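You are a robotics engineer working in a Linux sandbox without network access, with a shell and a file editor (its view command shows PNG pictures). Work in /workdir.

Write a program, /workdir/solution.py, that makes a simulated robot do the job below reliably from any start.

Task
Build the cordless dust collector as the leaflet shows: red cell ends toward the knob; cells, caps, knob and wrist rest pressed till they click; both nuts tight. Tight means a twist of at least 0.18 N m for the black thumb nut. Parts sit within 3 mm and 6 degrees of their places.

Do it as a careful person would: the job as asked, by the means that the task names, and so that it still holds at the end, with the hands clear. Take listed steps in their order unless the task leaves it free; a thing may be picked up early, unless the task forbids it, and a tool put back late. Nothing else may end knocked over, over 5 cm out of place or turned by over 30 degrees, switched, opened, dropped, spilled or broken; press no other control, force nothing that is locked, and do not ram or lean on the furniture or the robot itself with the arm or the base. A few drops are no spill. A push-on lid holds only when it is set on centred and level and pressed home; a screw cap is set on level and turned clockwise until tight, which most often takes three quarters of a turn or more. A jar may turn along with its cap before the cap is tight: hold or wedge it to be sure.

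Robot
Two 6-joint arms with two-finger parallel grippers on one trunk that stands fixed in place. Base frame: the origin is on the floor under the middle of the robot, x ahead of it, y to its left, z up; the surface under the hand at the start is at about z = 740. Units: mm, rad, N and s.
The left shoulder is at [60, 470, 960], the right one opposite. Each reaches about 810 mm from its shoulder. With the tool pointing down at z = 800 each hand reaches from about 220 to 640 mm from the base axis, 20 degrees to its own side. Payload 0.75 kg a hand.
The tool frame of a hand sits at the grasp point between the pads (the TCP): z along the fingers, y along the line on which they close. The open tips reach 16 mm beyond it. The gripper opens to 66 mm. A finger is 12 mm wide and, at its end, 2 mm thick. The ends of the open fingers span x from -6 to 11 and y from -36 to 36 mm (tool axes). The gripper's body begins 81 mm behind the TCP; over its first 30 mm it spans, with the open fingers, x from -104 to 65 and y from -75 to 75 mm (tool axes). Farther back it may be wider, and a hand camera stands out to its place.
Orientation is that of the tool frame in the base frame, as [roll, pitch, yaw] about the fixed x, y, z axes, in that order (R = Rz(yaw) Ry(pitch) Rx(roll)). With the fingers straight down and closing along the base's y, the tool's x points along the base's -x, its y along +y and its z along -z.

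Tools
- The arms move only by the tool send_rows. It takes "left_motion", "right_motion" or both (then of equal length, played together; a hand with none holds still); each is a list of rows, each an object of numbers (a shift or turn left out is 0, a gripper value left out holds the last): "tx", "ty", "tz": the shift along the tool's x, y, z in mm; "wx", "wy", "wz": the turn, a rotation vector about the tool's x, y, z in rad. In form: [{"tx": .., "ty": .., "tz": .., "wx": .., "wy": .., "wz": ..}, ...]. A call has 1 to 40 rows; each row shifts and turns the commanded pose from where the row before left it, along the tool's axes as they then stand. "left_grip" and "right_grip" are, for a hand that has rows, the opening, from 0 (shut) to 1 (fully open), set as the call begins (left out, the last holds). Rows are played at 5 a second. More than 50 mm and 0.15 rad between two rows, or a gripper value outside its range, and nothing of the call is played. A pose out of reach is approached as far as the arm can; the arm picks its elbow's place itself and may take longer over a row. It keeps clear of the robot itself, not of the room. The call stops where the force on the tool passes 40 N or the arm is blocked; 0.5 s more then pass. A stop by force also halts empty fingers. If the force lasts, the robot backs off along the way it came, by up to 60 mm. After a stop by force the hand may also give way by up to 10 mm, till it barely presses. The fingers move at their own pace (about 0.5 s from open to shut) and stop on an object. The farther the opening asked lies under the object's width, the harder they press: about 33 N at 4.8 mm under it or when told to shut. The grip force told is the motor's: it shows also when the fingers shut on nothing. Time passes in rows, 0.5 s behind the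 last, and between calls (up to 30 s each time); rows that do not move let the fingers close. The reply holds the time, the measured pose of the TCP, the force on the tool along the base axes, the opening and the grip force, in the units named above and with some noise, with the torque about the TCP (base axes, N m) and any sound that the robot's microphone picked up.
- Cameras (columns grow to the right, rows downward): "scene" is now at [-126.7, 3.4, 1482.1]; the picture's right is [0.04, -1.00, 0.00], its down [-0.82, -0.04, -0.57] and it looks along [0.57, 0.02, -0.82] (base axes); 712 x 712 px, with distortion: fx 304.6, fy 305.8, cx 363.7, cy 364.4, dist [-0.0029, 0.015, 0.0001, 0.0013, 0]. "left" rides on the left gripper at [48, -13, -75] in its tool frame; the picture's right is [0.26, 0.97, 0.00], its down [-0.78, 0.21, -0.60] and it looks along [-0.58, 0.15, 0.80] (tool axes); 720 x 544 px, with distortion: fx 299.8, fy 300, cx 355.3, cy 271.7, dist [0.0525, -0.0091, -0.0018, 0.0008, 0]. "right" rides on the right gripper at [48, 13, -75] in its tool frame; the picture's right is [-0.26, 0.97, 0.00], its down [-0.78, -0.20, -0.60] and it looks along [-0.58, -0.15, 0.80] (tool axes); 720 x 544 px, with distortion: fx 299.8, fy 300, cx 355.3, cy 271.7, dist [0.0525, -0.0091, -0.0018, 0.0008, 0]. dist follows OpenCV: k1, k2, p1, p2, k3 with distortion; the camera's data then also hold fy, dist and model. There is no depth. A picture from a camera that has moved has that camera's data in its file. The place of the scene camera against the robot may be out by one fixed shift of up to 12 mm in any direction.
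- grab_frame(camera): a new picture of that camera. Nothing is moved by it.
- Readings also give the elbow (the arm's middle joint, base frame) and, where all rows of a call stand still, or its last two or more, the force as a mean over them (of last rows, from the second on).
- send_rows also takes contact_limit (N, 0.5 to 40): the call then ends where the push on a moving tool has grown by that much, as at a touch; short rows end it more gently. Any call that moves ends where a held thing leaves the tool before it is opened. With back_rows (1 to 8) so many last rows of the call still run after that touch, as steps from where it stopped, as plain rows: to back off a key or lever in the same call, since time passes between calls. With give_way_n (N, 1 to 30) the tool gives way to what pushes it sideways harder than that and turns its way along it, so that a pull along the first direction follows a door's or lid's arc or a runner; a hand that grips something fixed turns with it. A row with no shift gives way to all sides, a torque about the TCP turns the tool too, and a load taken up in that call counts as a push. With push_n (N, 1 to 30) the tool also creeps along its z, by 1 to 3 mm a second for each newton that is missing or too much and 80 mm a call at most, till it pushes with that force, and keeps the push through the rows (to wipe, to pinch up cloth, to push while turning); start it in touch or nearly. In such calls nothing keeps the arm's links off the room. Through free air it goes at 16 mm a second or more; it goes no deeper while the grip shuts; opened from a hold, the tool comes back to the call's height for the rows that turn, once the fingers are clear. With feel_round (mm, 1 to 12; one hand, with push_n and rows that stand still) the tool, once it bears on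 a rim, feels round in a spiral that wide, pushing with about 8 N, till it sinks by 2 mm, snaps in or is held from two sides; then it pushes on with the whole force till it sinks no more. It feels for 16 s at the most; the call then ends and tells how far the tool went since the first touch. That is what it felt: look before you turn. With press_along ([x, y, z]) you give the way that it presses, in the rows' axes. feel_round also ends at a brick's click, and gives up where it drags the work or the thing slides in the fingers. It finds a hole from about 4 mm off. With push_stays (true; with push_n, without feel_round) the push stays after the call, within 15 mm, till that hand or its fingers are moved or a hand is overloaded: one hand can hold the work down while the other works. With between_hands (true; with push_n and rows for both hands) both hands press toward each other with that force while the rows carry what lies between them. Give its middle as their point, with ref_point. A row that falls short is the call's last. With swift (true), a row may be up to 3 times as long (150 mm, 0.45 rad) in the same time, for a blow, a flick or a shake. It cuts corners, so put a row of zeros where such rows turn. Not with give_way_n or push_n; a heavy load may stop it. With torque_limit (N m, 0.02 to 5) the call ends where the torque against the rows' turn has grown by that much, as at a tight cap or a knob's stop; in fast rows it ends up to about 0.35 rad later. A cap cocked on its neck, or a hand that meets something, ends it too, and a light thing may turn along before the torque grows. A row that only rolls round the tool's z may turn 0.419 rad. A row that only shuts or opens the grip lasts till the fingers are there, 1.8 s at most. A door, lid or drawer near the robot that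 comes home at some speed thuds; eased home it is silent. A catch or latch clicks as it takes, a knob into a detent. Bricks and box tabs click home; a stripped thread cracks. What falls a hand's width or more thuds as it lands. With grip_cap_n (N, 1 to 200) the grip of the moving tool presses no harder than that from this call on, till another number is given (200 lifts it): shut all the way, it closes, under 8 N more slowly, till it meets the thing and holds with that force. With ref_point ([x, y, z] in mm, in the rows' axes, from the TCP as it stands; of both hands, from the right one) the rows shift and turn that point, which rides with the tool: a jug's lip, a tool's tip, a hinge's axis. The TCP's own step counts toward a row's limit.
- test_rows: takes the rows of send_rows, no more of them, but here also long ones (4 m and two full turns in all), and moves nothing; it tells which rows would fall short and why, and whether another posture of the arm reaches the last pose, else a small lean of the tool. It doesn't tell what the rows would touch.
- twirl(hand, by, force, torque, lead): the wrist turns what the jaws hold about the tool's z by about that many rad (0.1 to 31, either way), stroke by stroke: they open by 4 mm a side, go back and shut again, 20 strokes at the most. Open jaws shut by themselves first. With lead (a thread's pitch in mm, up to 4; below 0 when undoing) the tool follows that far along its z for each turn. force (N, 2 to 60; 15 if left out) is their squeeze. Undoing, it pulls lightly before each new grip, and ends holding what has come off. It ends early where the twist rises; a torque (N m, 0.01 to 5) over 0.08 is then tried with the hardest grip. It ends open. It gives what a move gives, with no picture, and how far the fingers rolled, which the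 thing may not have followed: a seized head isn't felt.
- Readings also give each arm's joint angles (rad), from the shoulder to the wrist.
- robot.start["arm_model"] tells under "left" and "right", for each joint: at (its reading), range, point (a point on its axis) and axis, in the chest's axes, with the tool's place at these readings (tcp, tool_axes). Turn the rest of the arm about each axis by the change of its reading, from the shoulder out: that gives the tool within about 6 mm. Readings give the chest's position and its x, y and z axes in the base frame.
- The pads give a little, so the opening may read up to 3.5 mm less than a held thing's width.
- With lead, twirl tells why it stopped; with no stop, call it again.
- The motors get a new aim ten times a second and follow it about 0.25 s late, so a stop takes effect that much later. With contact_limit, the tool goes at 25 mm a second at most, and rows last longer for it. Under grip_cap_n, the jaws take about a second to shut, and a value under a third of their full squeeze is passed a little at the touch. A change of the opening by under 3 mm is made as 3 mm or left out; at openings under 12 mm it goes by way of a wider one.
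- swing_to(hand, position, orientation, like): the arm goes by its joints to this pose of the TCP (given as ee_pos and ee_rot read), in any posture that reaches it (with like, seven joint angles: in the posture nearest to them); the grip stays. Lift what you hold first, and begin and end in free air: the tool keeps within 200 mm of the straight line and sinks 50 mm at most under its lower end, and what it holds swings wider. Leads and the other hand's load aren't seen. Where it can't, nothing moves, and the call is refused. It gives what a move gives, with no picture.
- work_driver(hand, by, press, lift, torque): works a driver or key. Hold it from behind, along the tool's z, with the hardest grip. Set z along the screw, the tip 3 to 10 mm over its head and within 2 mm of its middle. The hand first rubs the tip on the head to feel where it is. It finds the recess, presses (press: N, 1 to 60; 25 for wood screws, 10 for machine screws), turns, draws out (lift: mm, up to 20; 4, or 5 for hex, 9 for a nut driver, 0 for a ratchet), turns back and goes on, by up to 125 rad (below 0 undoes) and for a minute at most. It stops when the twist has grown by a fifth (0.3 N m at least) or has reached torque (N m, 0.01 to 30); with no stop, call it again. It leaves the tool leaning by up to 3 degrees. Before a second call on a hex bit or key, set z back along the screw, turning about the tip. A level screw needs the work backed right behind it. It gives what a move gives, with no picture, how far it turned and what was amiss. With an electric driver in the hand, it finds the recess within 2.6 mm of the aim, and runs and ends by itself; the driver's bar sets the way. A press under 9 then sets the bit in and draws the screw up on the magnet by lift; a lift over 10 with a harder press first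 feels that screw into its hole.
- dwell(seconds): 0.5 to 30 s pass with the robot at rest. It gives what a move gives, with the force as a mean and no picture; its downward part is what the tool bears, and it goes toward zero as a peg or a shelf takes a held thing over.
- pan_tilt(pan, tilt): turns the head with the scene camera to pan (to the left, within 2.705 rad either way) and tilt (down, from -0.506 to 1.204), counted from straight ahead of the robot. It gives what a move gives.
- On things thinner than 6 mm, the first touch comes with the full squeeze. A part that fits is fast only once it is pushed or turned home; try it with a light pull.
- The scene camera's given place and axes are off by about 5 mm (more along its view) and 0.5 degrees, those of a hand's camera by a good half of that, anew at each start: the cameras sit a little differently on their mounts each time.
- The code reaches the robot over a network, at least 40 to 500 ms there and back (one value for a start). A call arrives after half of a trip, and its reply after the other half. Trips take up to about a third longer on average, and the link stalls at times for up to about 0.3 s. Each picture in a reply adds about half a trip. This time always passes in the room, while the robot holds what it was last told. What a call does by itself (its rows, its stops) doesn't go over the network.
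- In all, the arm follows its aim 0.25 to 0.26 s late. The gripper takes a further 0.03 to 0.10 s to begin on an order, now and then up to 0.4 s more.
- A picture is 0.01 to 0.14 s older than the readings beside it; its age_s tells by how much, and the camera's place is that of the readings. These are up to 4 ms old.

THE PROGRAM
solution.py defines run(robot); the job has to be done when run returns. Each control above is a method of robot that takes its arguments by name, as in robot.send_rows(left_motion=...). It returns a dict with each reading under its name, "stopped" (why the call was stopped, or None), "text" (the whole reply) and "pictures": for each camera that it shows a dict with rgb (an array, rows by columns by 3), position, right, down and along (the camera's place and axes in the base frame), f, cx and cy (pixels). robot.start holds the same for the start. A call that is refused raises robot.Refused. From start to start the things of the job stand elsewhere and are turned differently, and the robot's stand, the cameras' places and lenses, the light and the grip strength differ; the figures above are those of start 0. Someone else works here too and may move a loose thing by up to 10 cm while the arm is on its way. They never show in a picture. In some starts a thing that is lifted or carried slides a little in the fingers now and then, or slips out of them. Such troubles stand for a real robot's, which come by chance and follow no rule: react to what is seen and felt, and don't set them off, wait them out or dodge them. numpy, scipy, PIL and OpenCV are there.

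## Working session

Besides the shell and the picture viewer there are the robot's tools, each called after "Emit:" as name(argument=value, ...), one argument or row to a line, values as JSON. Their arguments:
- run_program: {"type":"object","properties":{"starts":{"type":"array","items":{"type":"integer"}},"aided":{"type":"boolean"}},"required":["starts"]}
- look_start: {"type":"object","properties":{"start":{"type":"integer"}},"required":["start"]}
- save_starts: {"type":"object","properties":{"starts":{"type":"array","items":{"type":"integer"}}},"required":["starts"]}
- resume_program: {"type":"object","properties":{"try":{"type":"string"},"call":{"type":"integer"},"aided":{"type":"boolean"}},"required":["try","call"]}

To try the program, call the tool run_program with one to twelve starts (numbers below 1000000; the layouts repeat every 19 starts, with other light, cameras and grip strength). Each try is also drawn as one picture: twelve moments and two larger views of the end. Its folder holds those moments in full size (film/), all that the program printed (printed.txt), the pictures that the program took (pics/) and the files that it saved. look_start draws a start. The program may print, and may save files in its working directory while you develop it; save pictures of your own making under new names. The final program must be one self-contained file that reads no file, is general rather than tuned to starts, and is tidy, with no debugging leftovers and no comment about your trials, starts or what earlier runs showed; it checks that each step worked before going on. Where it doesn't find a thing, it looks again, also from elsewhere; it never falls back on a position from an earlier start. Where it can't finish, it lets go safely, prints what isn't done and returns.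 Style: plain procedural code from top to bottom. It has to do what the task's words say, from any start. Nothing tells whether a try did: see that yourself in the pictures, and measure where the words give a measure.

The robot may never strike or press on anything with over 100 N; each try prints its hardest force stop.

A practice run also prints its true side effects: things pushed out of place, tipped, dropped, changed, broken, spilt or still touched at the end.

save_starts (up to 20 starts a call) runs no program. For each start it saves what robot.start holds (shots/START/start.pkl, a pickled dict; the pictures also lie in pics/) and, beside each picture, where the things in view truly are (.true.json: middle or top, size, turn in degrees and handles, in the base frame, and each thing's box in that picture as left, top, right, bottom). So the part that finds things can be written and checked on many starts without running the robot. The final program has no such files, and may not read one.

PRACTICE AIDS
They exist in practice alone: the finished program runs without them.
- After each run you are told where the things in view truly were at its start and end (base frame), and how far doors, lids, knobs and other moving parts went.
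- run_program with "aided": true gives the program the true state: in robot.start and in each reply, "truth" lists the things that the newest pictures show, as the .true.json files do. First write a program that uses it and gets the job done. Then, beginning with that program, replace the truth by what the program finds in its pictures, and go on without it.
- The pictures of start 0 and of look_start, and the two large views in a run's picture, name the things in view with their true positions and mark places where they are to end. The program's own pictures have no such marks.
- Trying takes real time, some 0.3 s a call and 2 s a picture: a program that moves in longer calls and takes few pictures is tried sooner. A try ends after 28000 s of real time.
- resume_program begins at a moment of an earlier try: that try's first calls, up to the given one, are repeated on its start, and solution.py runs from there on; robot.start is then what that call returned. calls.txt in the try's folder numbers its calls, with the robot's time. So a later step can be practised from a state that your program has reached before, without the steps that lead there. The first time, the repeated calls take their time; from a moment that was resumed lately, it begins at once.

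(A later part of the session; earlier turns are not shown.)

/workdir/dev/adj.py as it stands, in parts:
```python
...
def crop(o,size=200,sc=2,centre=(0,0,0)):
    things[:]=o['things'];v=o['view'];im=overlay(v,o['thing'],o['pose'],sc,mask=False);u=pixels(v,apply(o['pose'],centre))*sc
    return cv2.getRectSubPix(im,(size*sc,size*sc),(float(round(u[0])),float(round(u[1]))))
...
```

View /workdir/v1.png

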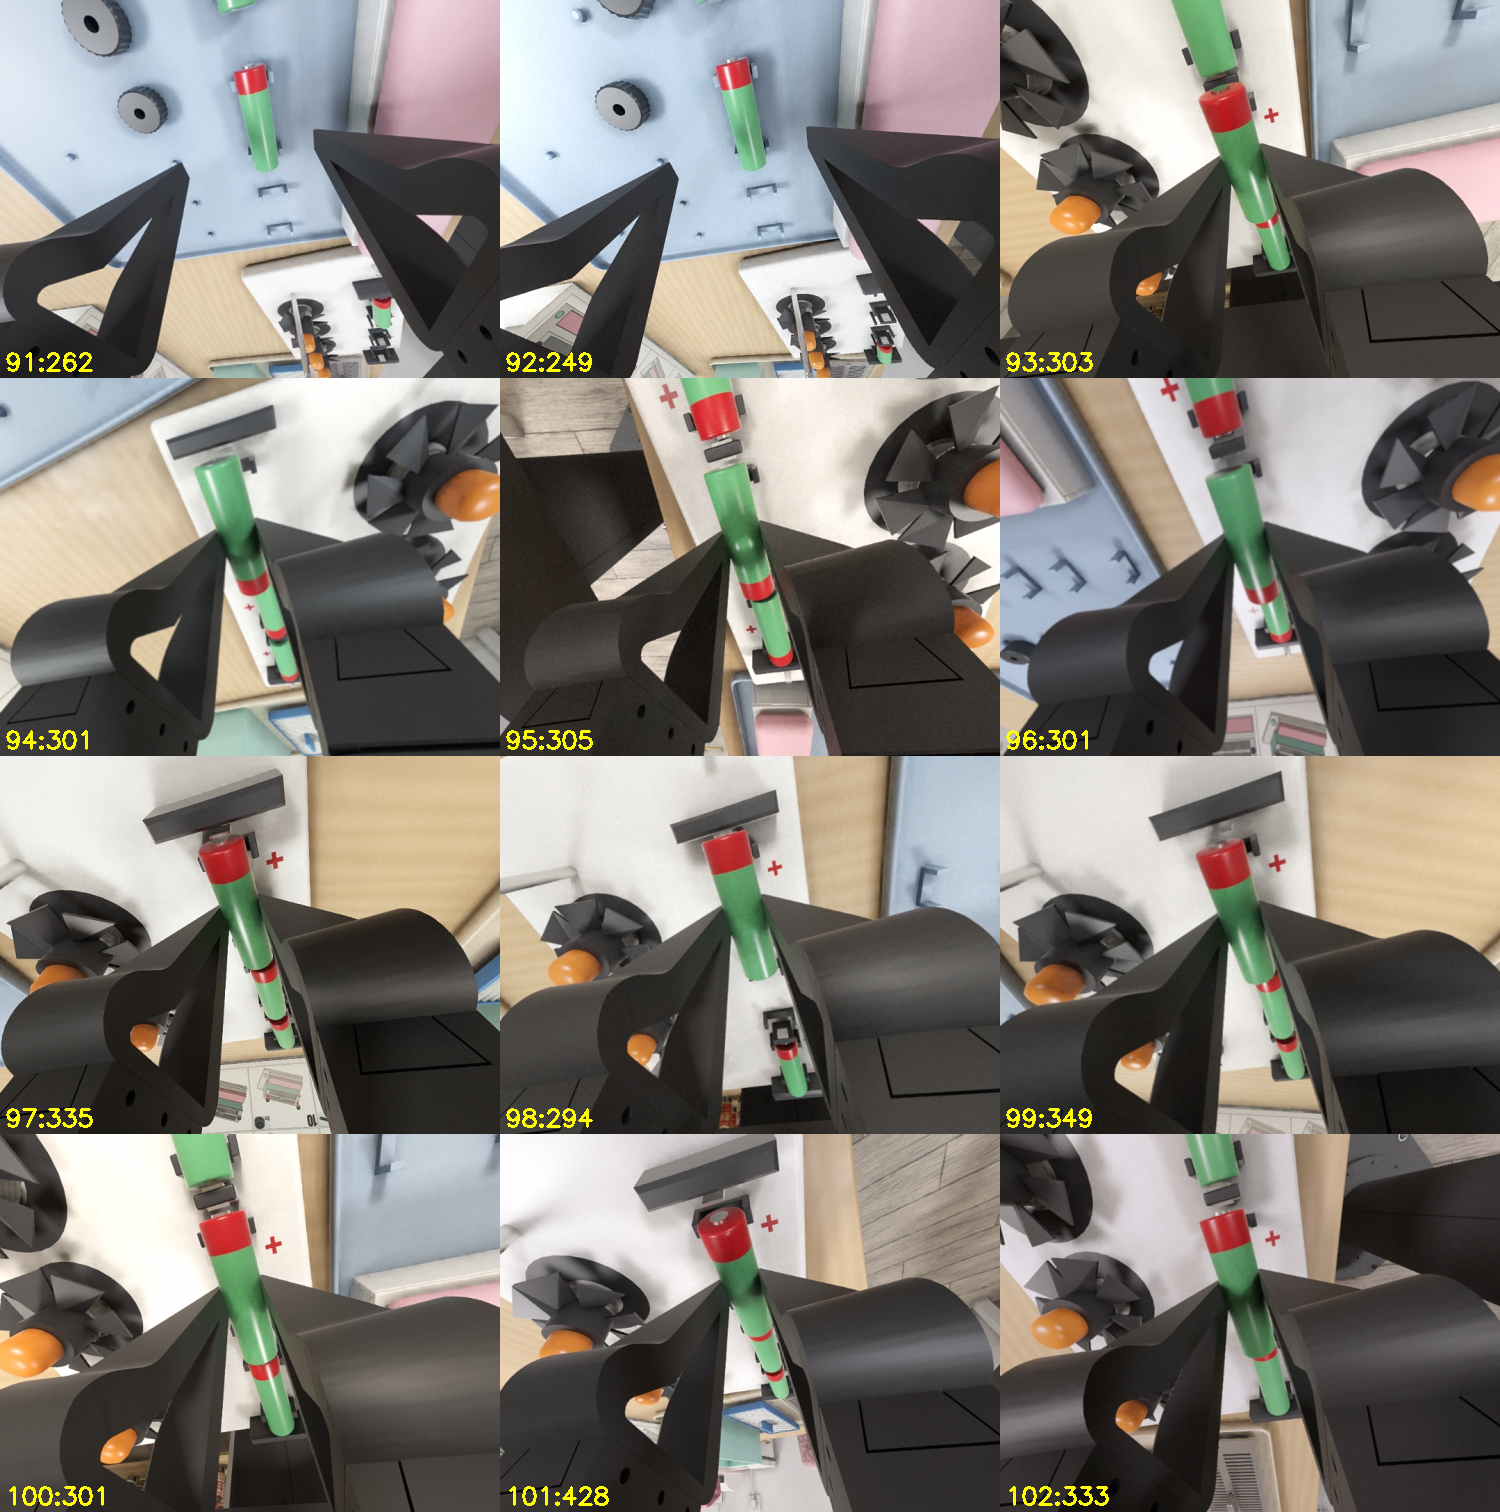

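View /workdir/v2.png

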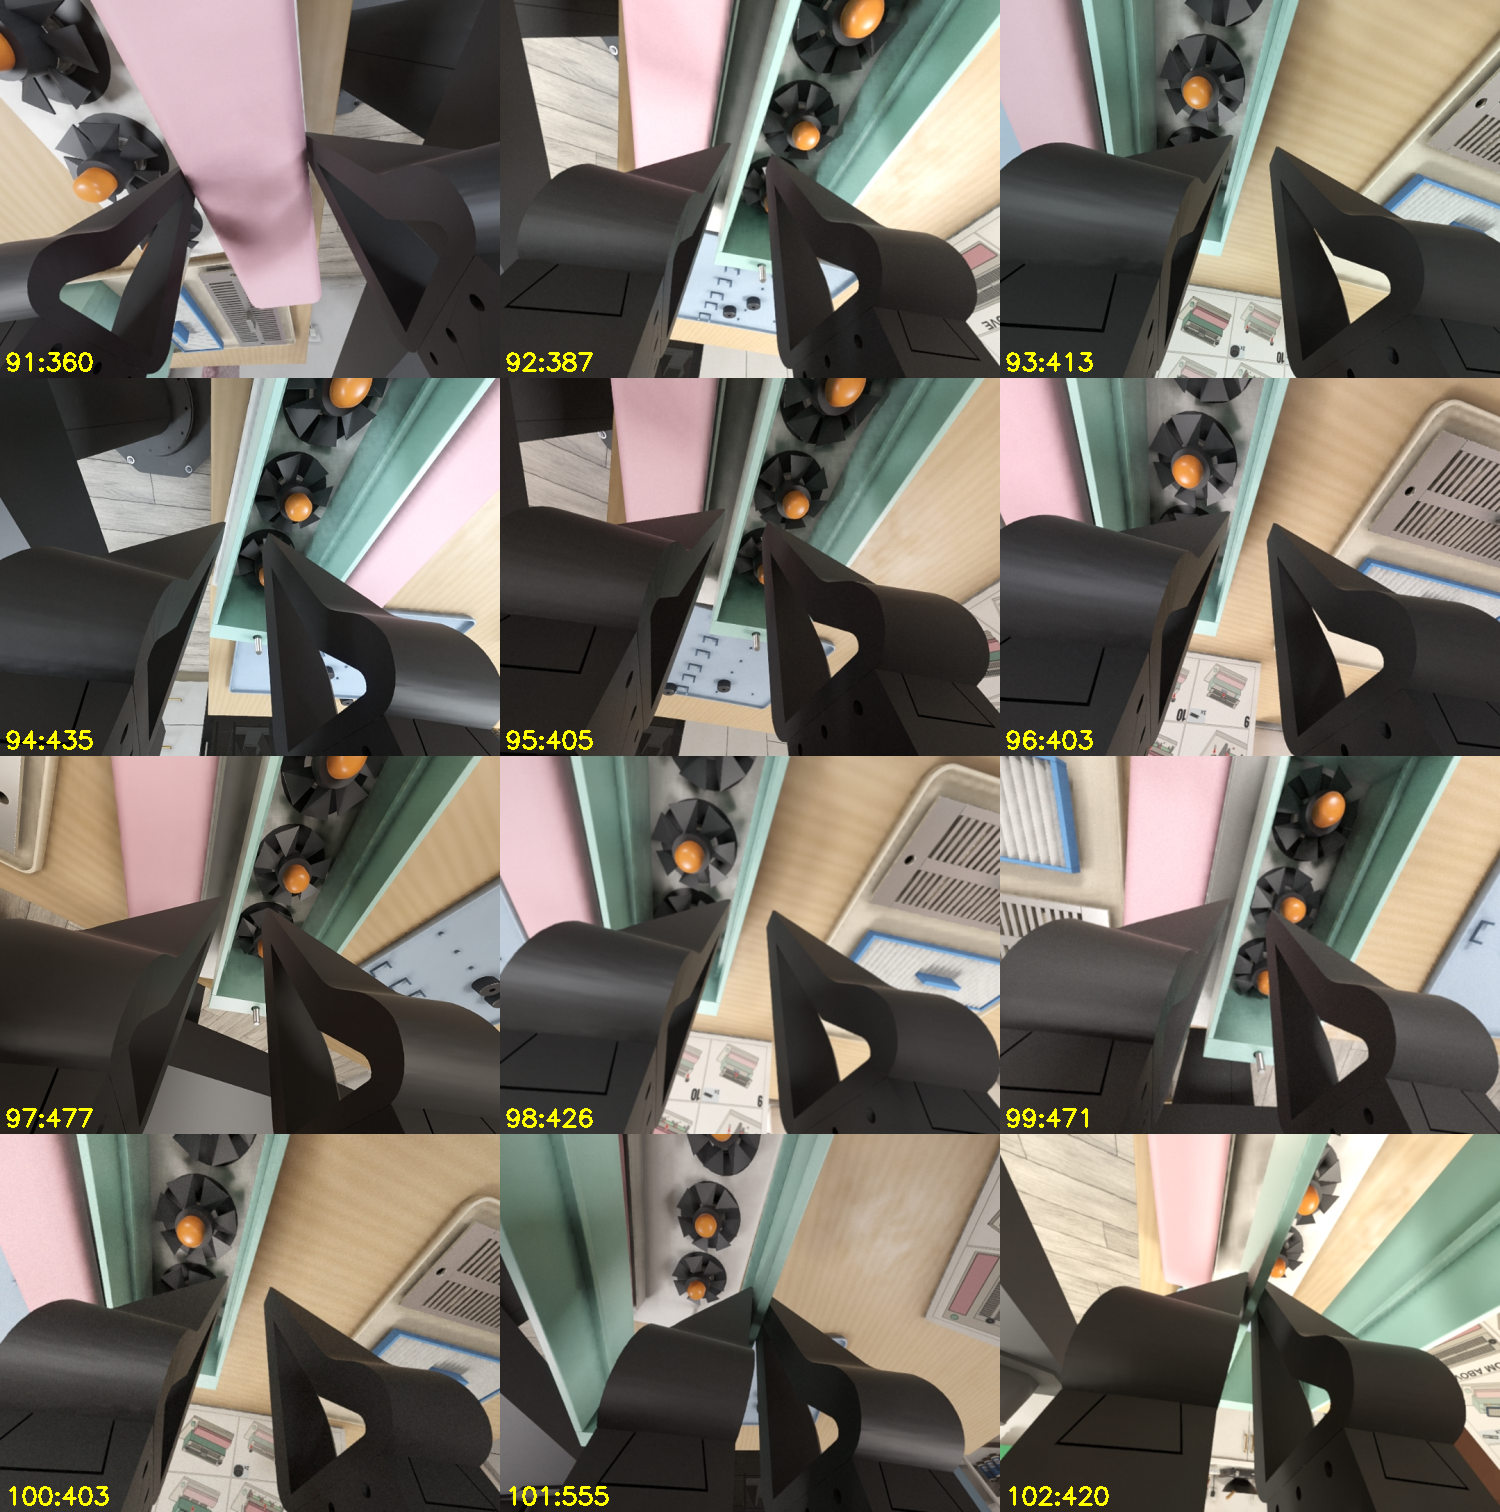

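```bash
cd /workdir; python3 - <<'EOF'
import cv2,glob,numpy as np
def get(s,n):
    im=cv2.imread(glob.glob(f'/workdir/runs/046_start{s}/pics/{n:03d}_*.png')[0]);cv2.putText(im,f'{s}:{n}',(5,30),0,1,(0,0,255),2);return im
ims=[get(*p) for p in ((91,347),(92,326),(98,362),(96,346),(100,338),(101,450))]
cv2.imwrite('/workdir/v.png',np.vstack([np.hstack(ims[i:i+2]) for i in range(0,6,2)]))
EOF
```

```text
(no output)
```

View /workdir/v.png

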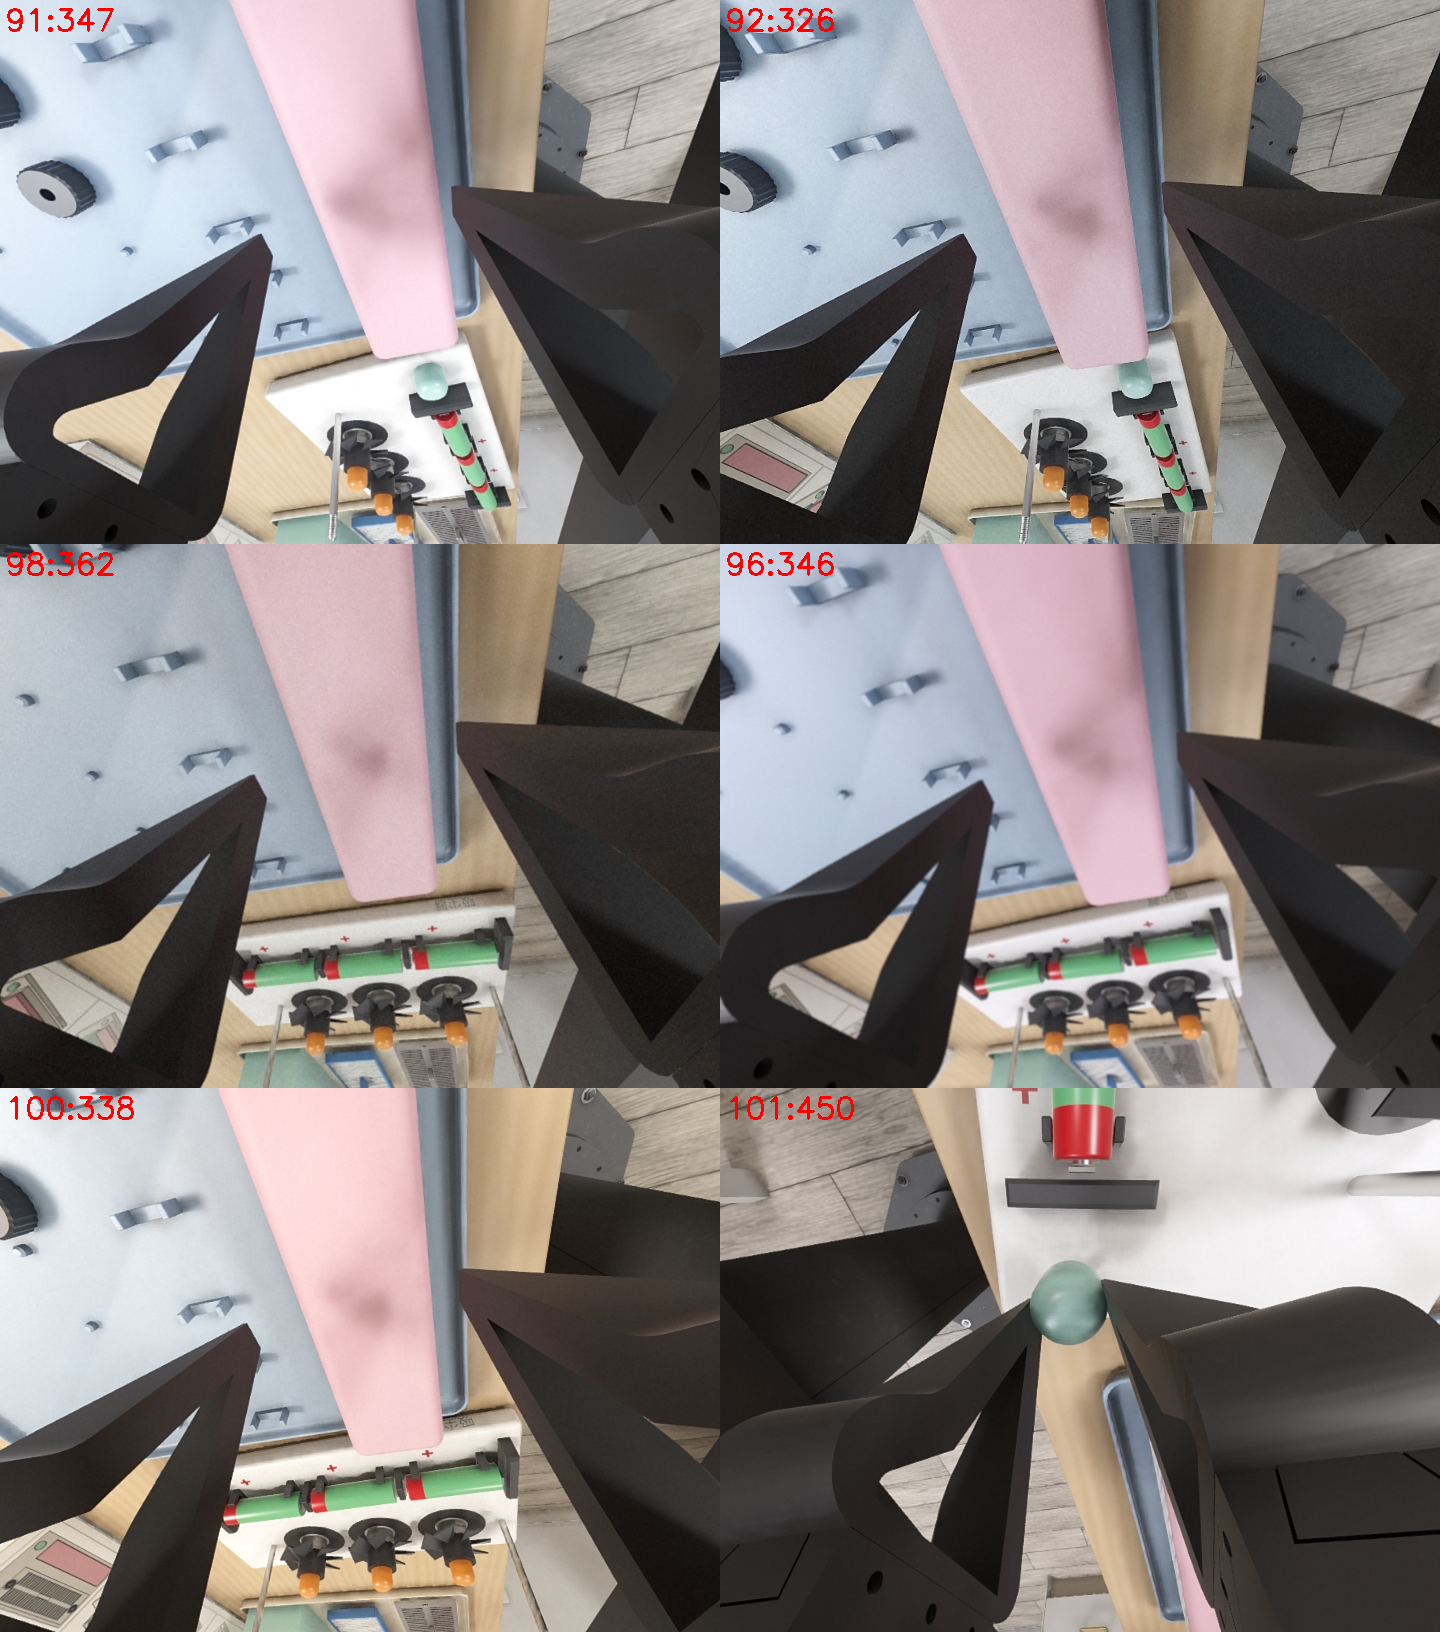

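```bash
cd /workdir && md5sum solution.py final_v45.py && ls runs/046_start96 runs/046_start100 && ls runs/046_start96/pics | grep png | tr '\n' ' ' && echo && ls runs/046_start100/pics | grep png | tr '\n' ' ' && echo && cat runs/046_start96/printed.txt | tail -30 && cat runs/046_start100/printed.txt | tail -30
```

```text
4fb6229605252ef84097b03c14525c0f  solution.py
4fb6229605252ef84097b03c14525c0f  final_v45.py
runs/046_start100:
calls.txt
film
film.png
pics
printed.txt
solution.py

runs/046_start96:
calls.txt
film
film.png
pics
printed.txt
solution.py
000_left.png 000_right.png 000_scene.png 006_scene.png 009_left.png 011_left.png 014_left.png 016_left.png 019_left.png 024_right.png 026_right.png 029_right.png 031_right.png 034_right.png 037_scene.png 040_left.png 053_left.png 059_right.png 066_right.png 070_right.png 072_right.png 087_right.png 090_right.png 096_right.png 100_right.png 102_right.png 115_right.png 119_right.png 124_right.png 128_right.png 130_right.png 143_right.png 146_right.png 154_right.png 158_right.png 160_right.png 173_right.png 182_right.png 185_right.png 187_right.png 195_right.png 205_right.png 215_right.png 218_right.png 220_right.png 234_right.png 242_right.png 245_right.png 247_right.png 261_right.png 269_right.png 272_right.png 274_right.png 288_right.png 297_right.png 301_right.png 303_right.png 317_right.png 323_right.png 327_right.png 329_right.png 346_right.png 353_right.png 356_right.png 358_right.png 374_left.png 382_left.png 386_left.png 388_left.png 403_left.png 407_left.png 413_left.png 416_left.png 418_left.png 425_left.png 432_left.png 434_left.png 441_left.png 444_left.png 446_left.png 459_left.png 462_right.png 467_right.png 470_right.png 472_right.png 474_right.png 476_right.png 482_right.png 485_right.png 487_right.png 494_right.png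 504_left.png 515_left.png 528_left.png 537_left.png 548_left.png 557_left.png 567_left.png 577_left.png 589_left.png 600_left.png 611_left.png 620_left.png 631_left.png 642_left.png 654_left.png 664_left.png 673_left.png 682_left.png 696_left.png 707_left.png 717_left.png 729_left.png 739_left.png 752_left.png 762_left.png 773_left.png 792_right.png 801_right.png 804_right.png 806_right.png 819_left.png 833_left.png 845_left.png 858_left.png 870_left.png 882_left.png 896_left.png 909_left.png 
000_left.png 000_right.png 000_scene.png 007_scene.png 010_left.png 012_left.png 015_left.png 018_left.png 020_left.png 025_right.png 027_right.png 030_right.png 033_right.png 035_right.png 038_scene.png 041_left.png 058_left.png 064_right.png 071_right.png 074_right.png 077_right.png 092_right.png 095_right.png 102_right.png 106_right.png 108_right.png 120_right.png 124_right.png 131_right.png 135_right.png 137_right.png 150_right.png 154_right.png 160_right.png 164_right.png 166_right.png 181_right.png 188_right.png 192_right.png 194_right.png 208_right.png 216_right.png 219_right.png 221_right.png 236_right.png 240_right.png 247_right.png 250_right.png 252_right.png 265_right.png 272_right.png 275_right.png 277_right.png 288_right.png 295_right.png 299_right.png 301_right.png 313_right.png 320_right.png 323_right.png 325_right.png 338_right.png 347_right.png 351_right.png 353_right.png 370_left.png 380_left.png 383_left.png 385_left.png 403_left.png 406_left.png 412_left.png 416_left.png 418_left.png 425_left.png 431_left.png 433_left.png 441_left.png 444_left.png 446_left.png 458_left.png 462_right.png 470_right.png 473_right.png 481_left.png 488_left.png 490_left.png 492_left.png 499_left.png 502_left.png 513_left.png 523_left.png 536_left.png 546_left.png 556_left.png 565_left.png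 576_left.png 587_left.png 597_left.png 607_left.png 618_left.png 630_left.png 642_left.png 652_left.png 663_left.png 674_left.png 684_left.png 696_left.png 720_right.png 728_right.png 732_right.png 734_right.png 741_right.png 750_left.png 763_left.png 774_left.png 788_left.png 800_left.png 813_left.png 826_left.png 839_left.png 843_left.png 845_left.png 858_left.png 
Trying again: the nut is not where it was.
The dust collector is built.
Trying again: the base is not where it was.
The dust collector is built.
```

```bash
cd /workdir && python3 - <<'E'
from PIL import Image, ImageDraw
sets={96:['323_right','327_right','329_right','346_right','353_right','356_right','358_right','374_left','403_left','459_left','792_right','801_right'],
100:['313_right','320_right','323_right','325_right','338_right','347_right','351_right','353_right','370_left','403_left','458_left','720_right']}
for s,names in sets.items():
    W,H=480,363
    sheet=Image.new('RGB',(W*4,H*3))
    for i,n in enumerate(names):
        im=Image.open(f'runs/046_start{s}/pics/{n}.png').convert('RGB').resize((W,H))
        ImageDraw.Draw(im).text((5,5),f'{s}:{n}',fill=(255,255,0))
        sheet.paste(im,((i%4)*W,(i//4)*H))
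    sheet.save(f'/tmp/knob_{s}.png')
E
ls runs/046_start96/film runs/046_start100/film; grep -n -i "click" runs/046_start96/calls.txt | head -30; grep -n -i "click" runs/046_start100/calls.txt | head -30
```

```text
runs/046_start100/film:
00_0s.png
01_47s.png
02_90s.png
03_146s.png
04_230s.png
05_351s.png
06_491s.png
07_680s.png
08_843s.png
09_1051s.png
10_1232s.png
11_1439s.png

runs/046_start96/film:
00_0s.png
01_51s.png
02_88s.png
03_149s.png
04_238s.png
05_329s.png
06_506s.png
07_659s.png
08_813s.png
09_1007s.png
10_1180s.png
11_1400s.png
```

View /tmp/knob_96.png

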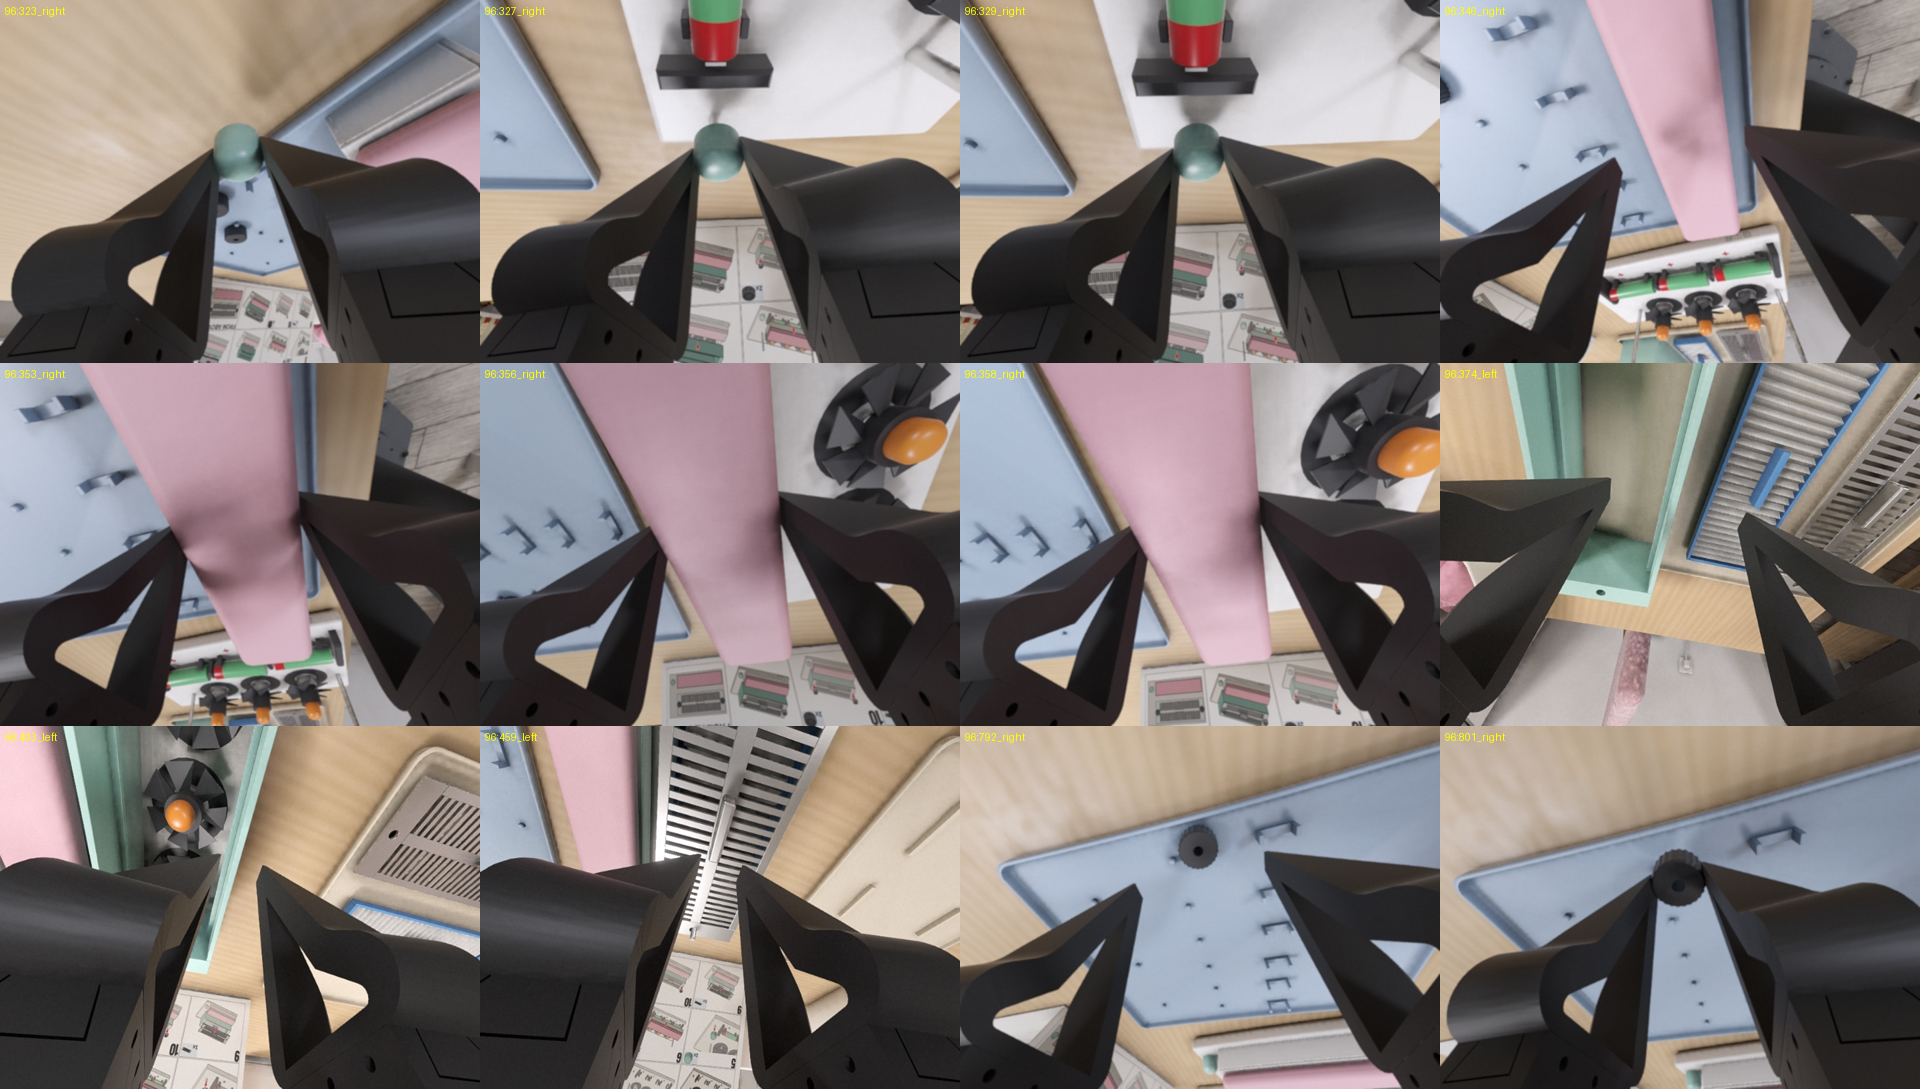

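View /tmp/knob_100.png

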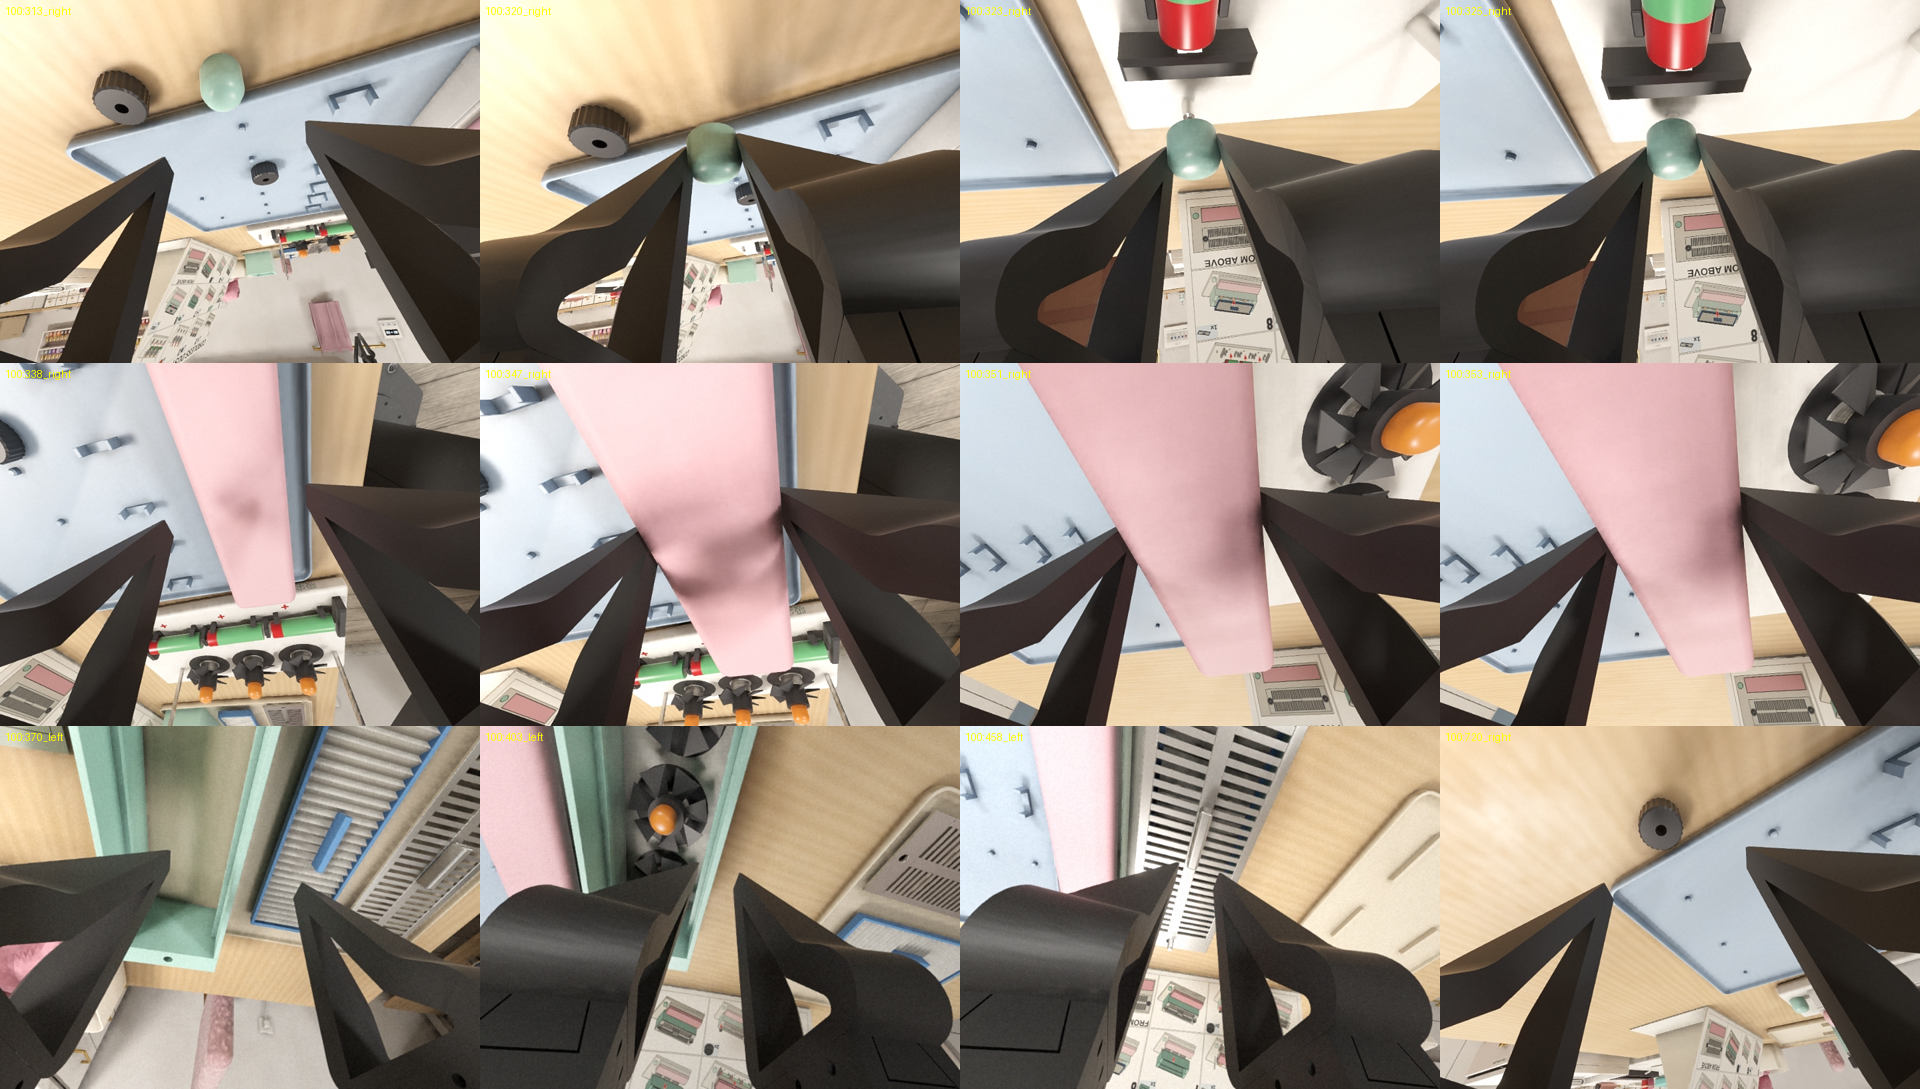

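```bash
cd /workdir && python3 - <<'E'
from PIL import Image, ImageDraw
items=[(96,'792_right',(330,430,690,544)),(96,'804_right',None),(96,'494_right',None),(100,'720_right',(520,340,720,544)),(100,'732_right',None),(100,'741_right',None)]
W,H=640,484
sheet=Image.new('RGB',(W*3,H*2))
for i,(s,n,box) in enumerate(items):
    im=Image.open(f'runs/046_start{s}/pics/{n}.png').convert('RGB')
    if box:
        im=im.crop(box); k=min(W/im.width,H/im.height); im=im.resize((int(im.width*k),int(im.height*k)),Image.LANCZOS)
    else: im=im.resize((W,H))
    ImageDraw.Draw(im).text((5,5),f'{s}:{n}',fill=(255,0,0))
    sheet.paste(im,((i%3)*W,(i//3)*H))
sheet.save('/tmp/knob_late.png')
E
```

```text
(no output)
```

View /tmp/knob_late.png

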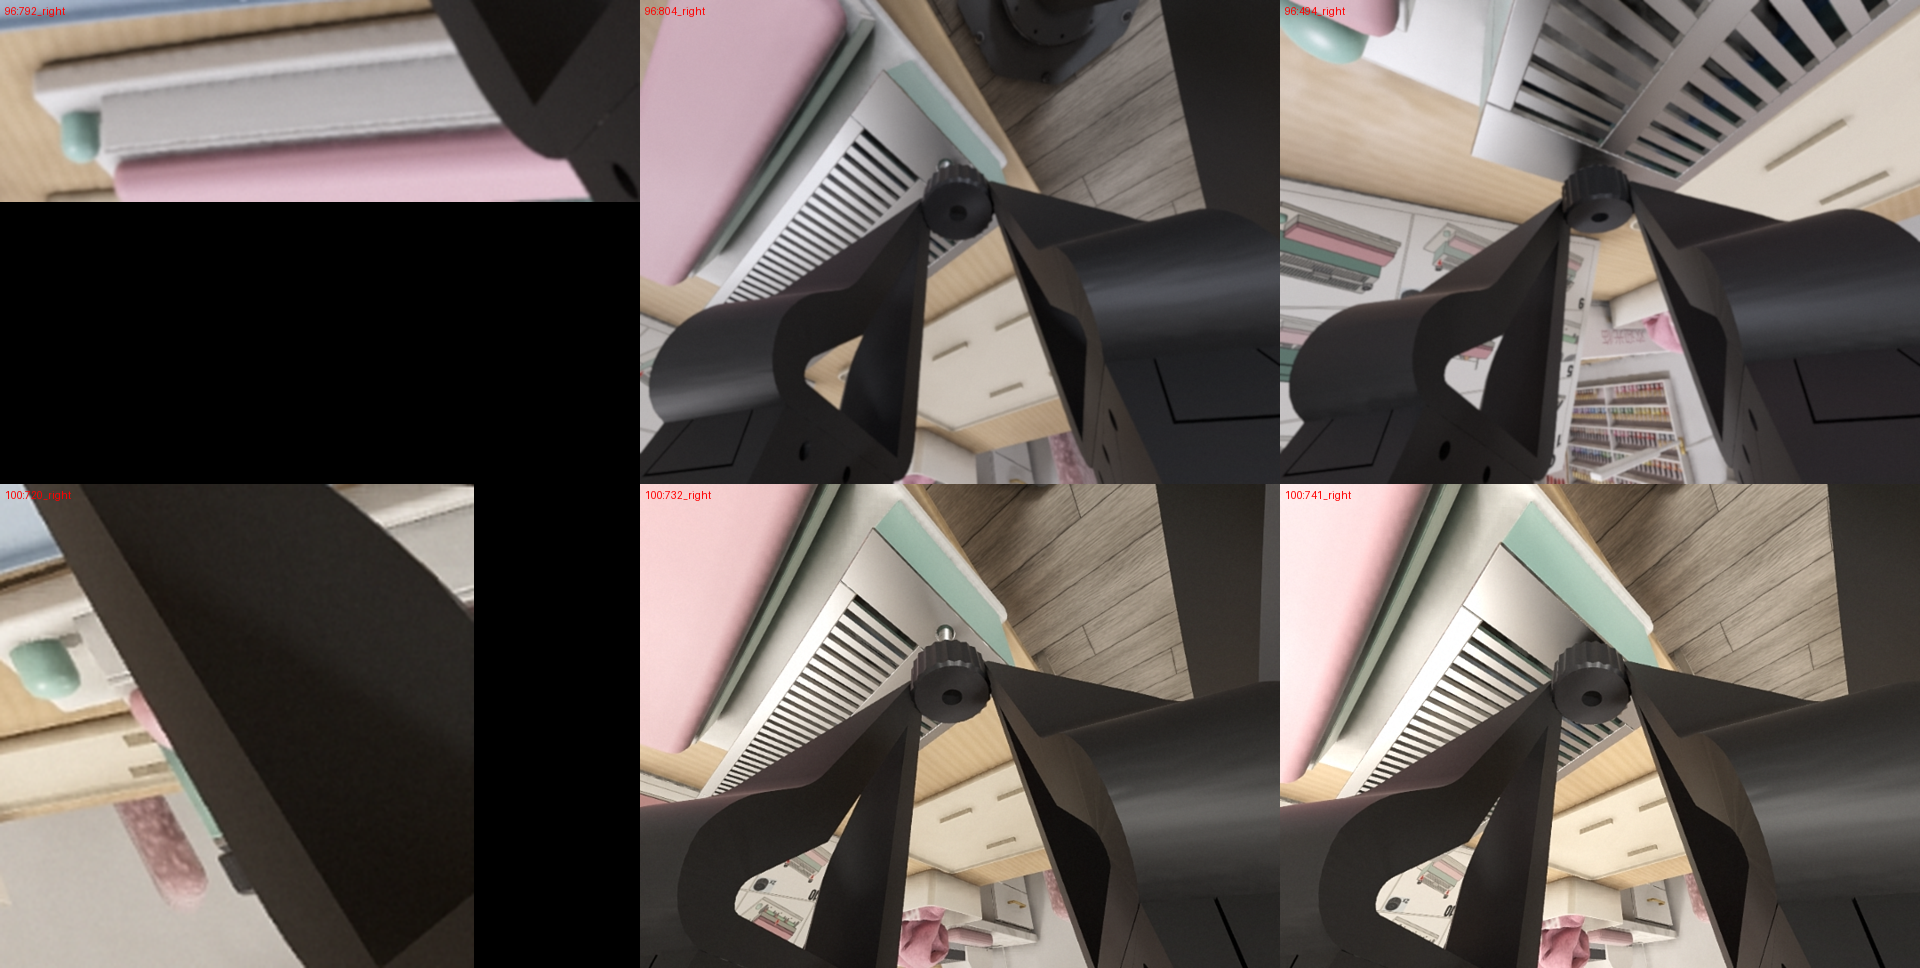

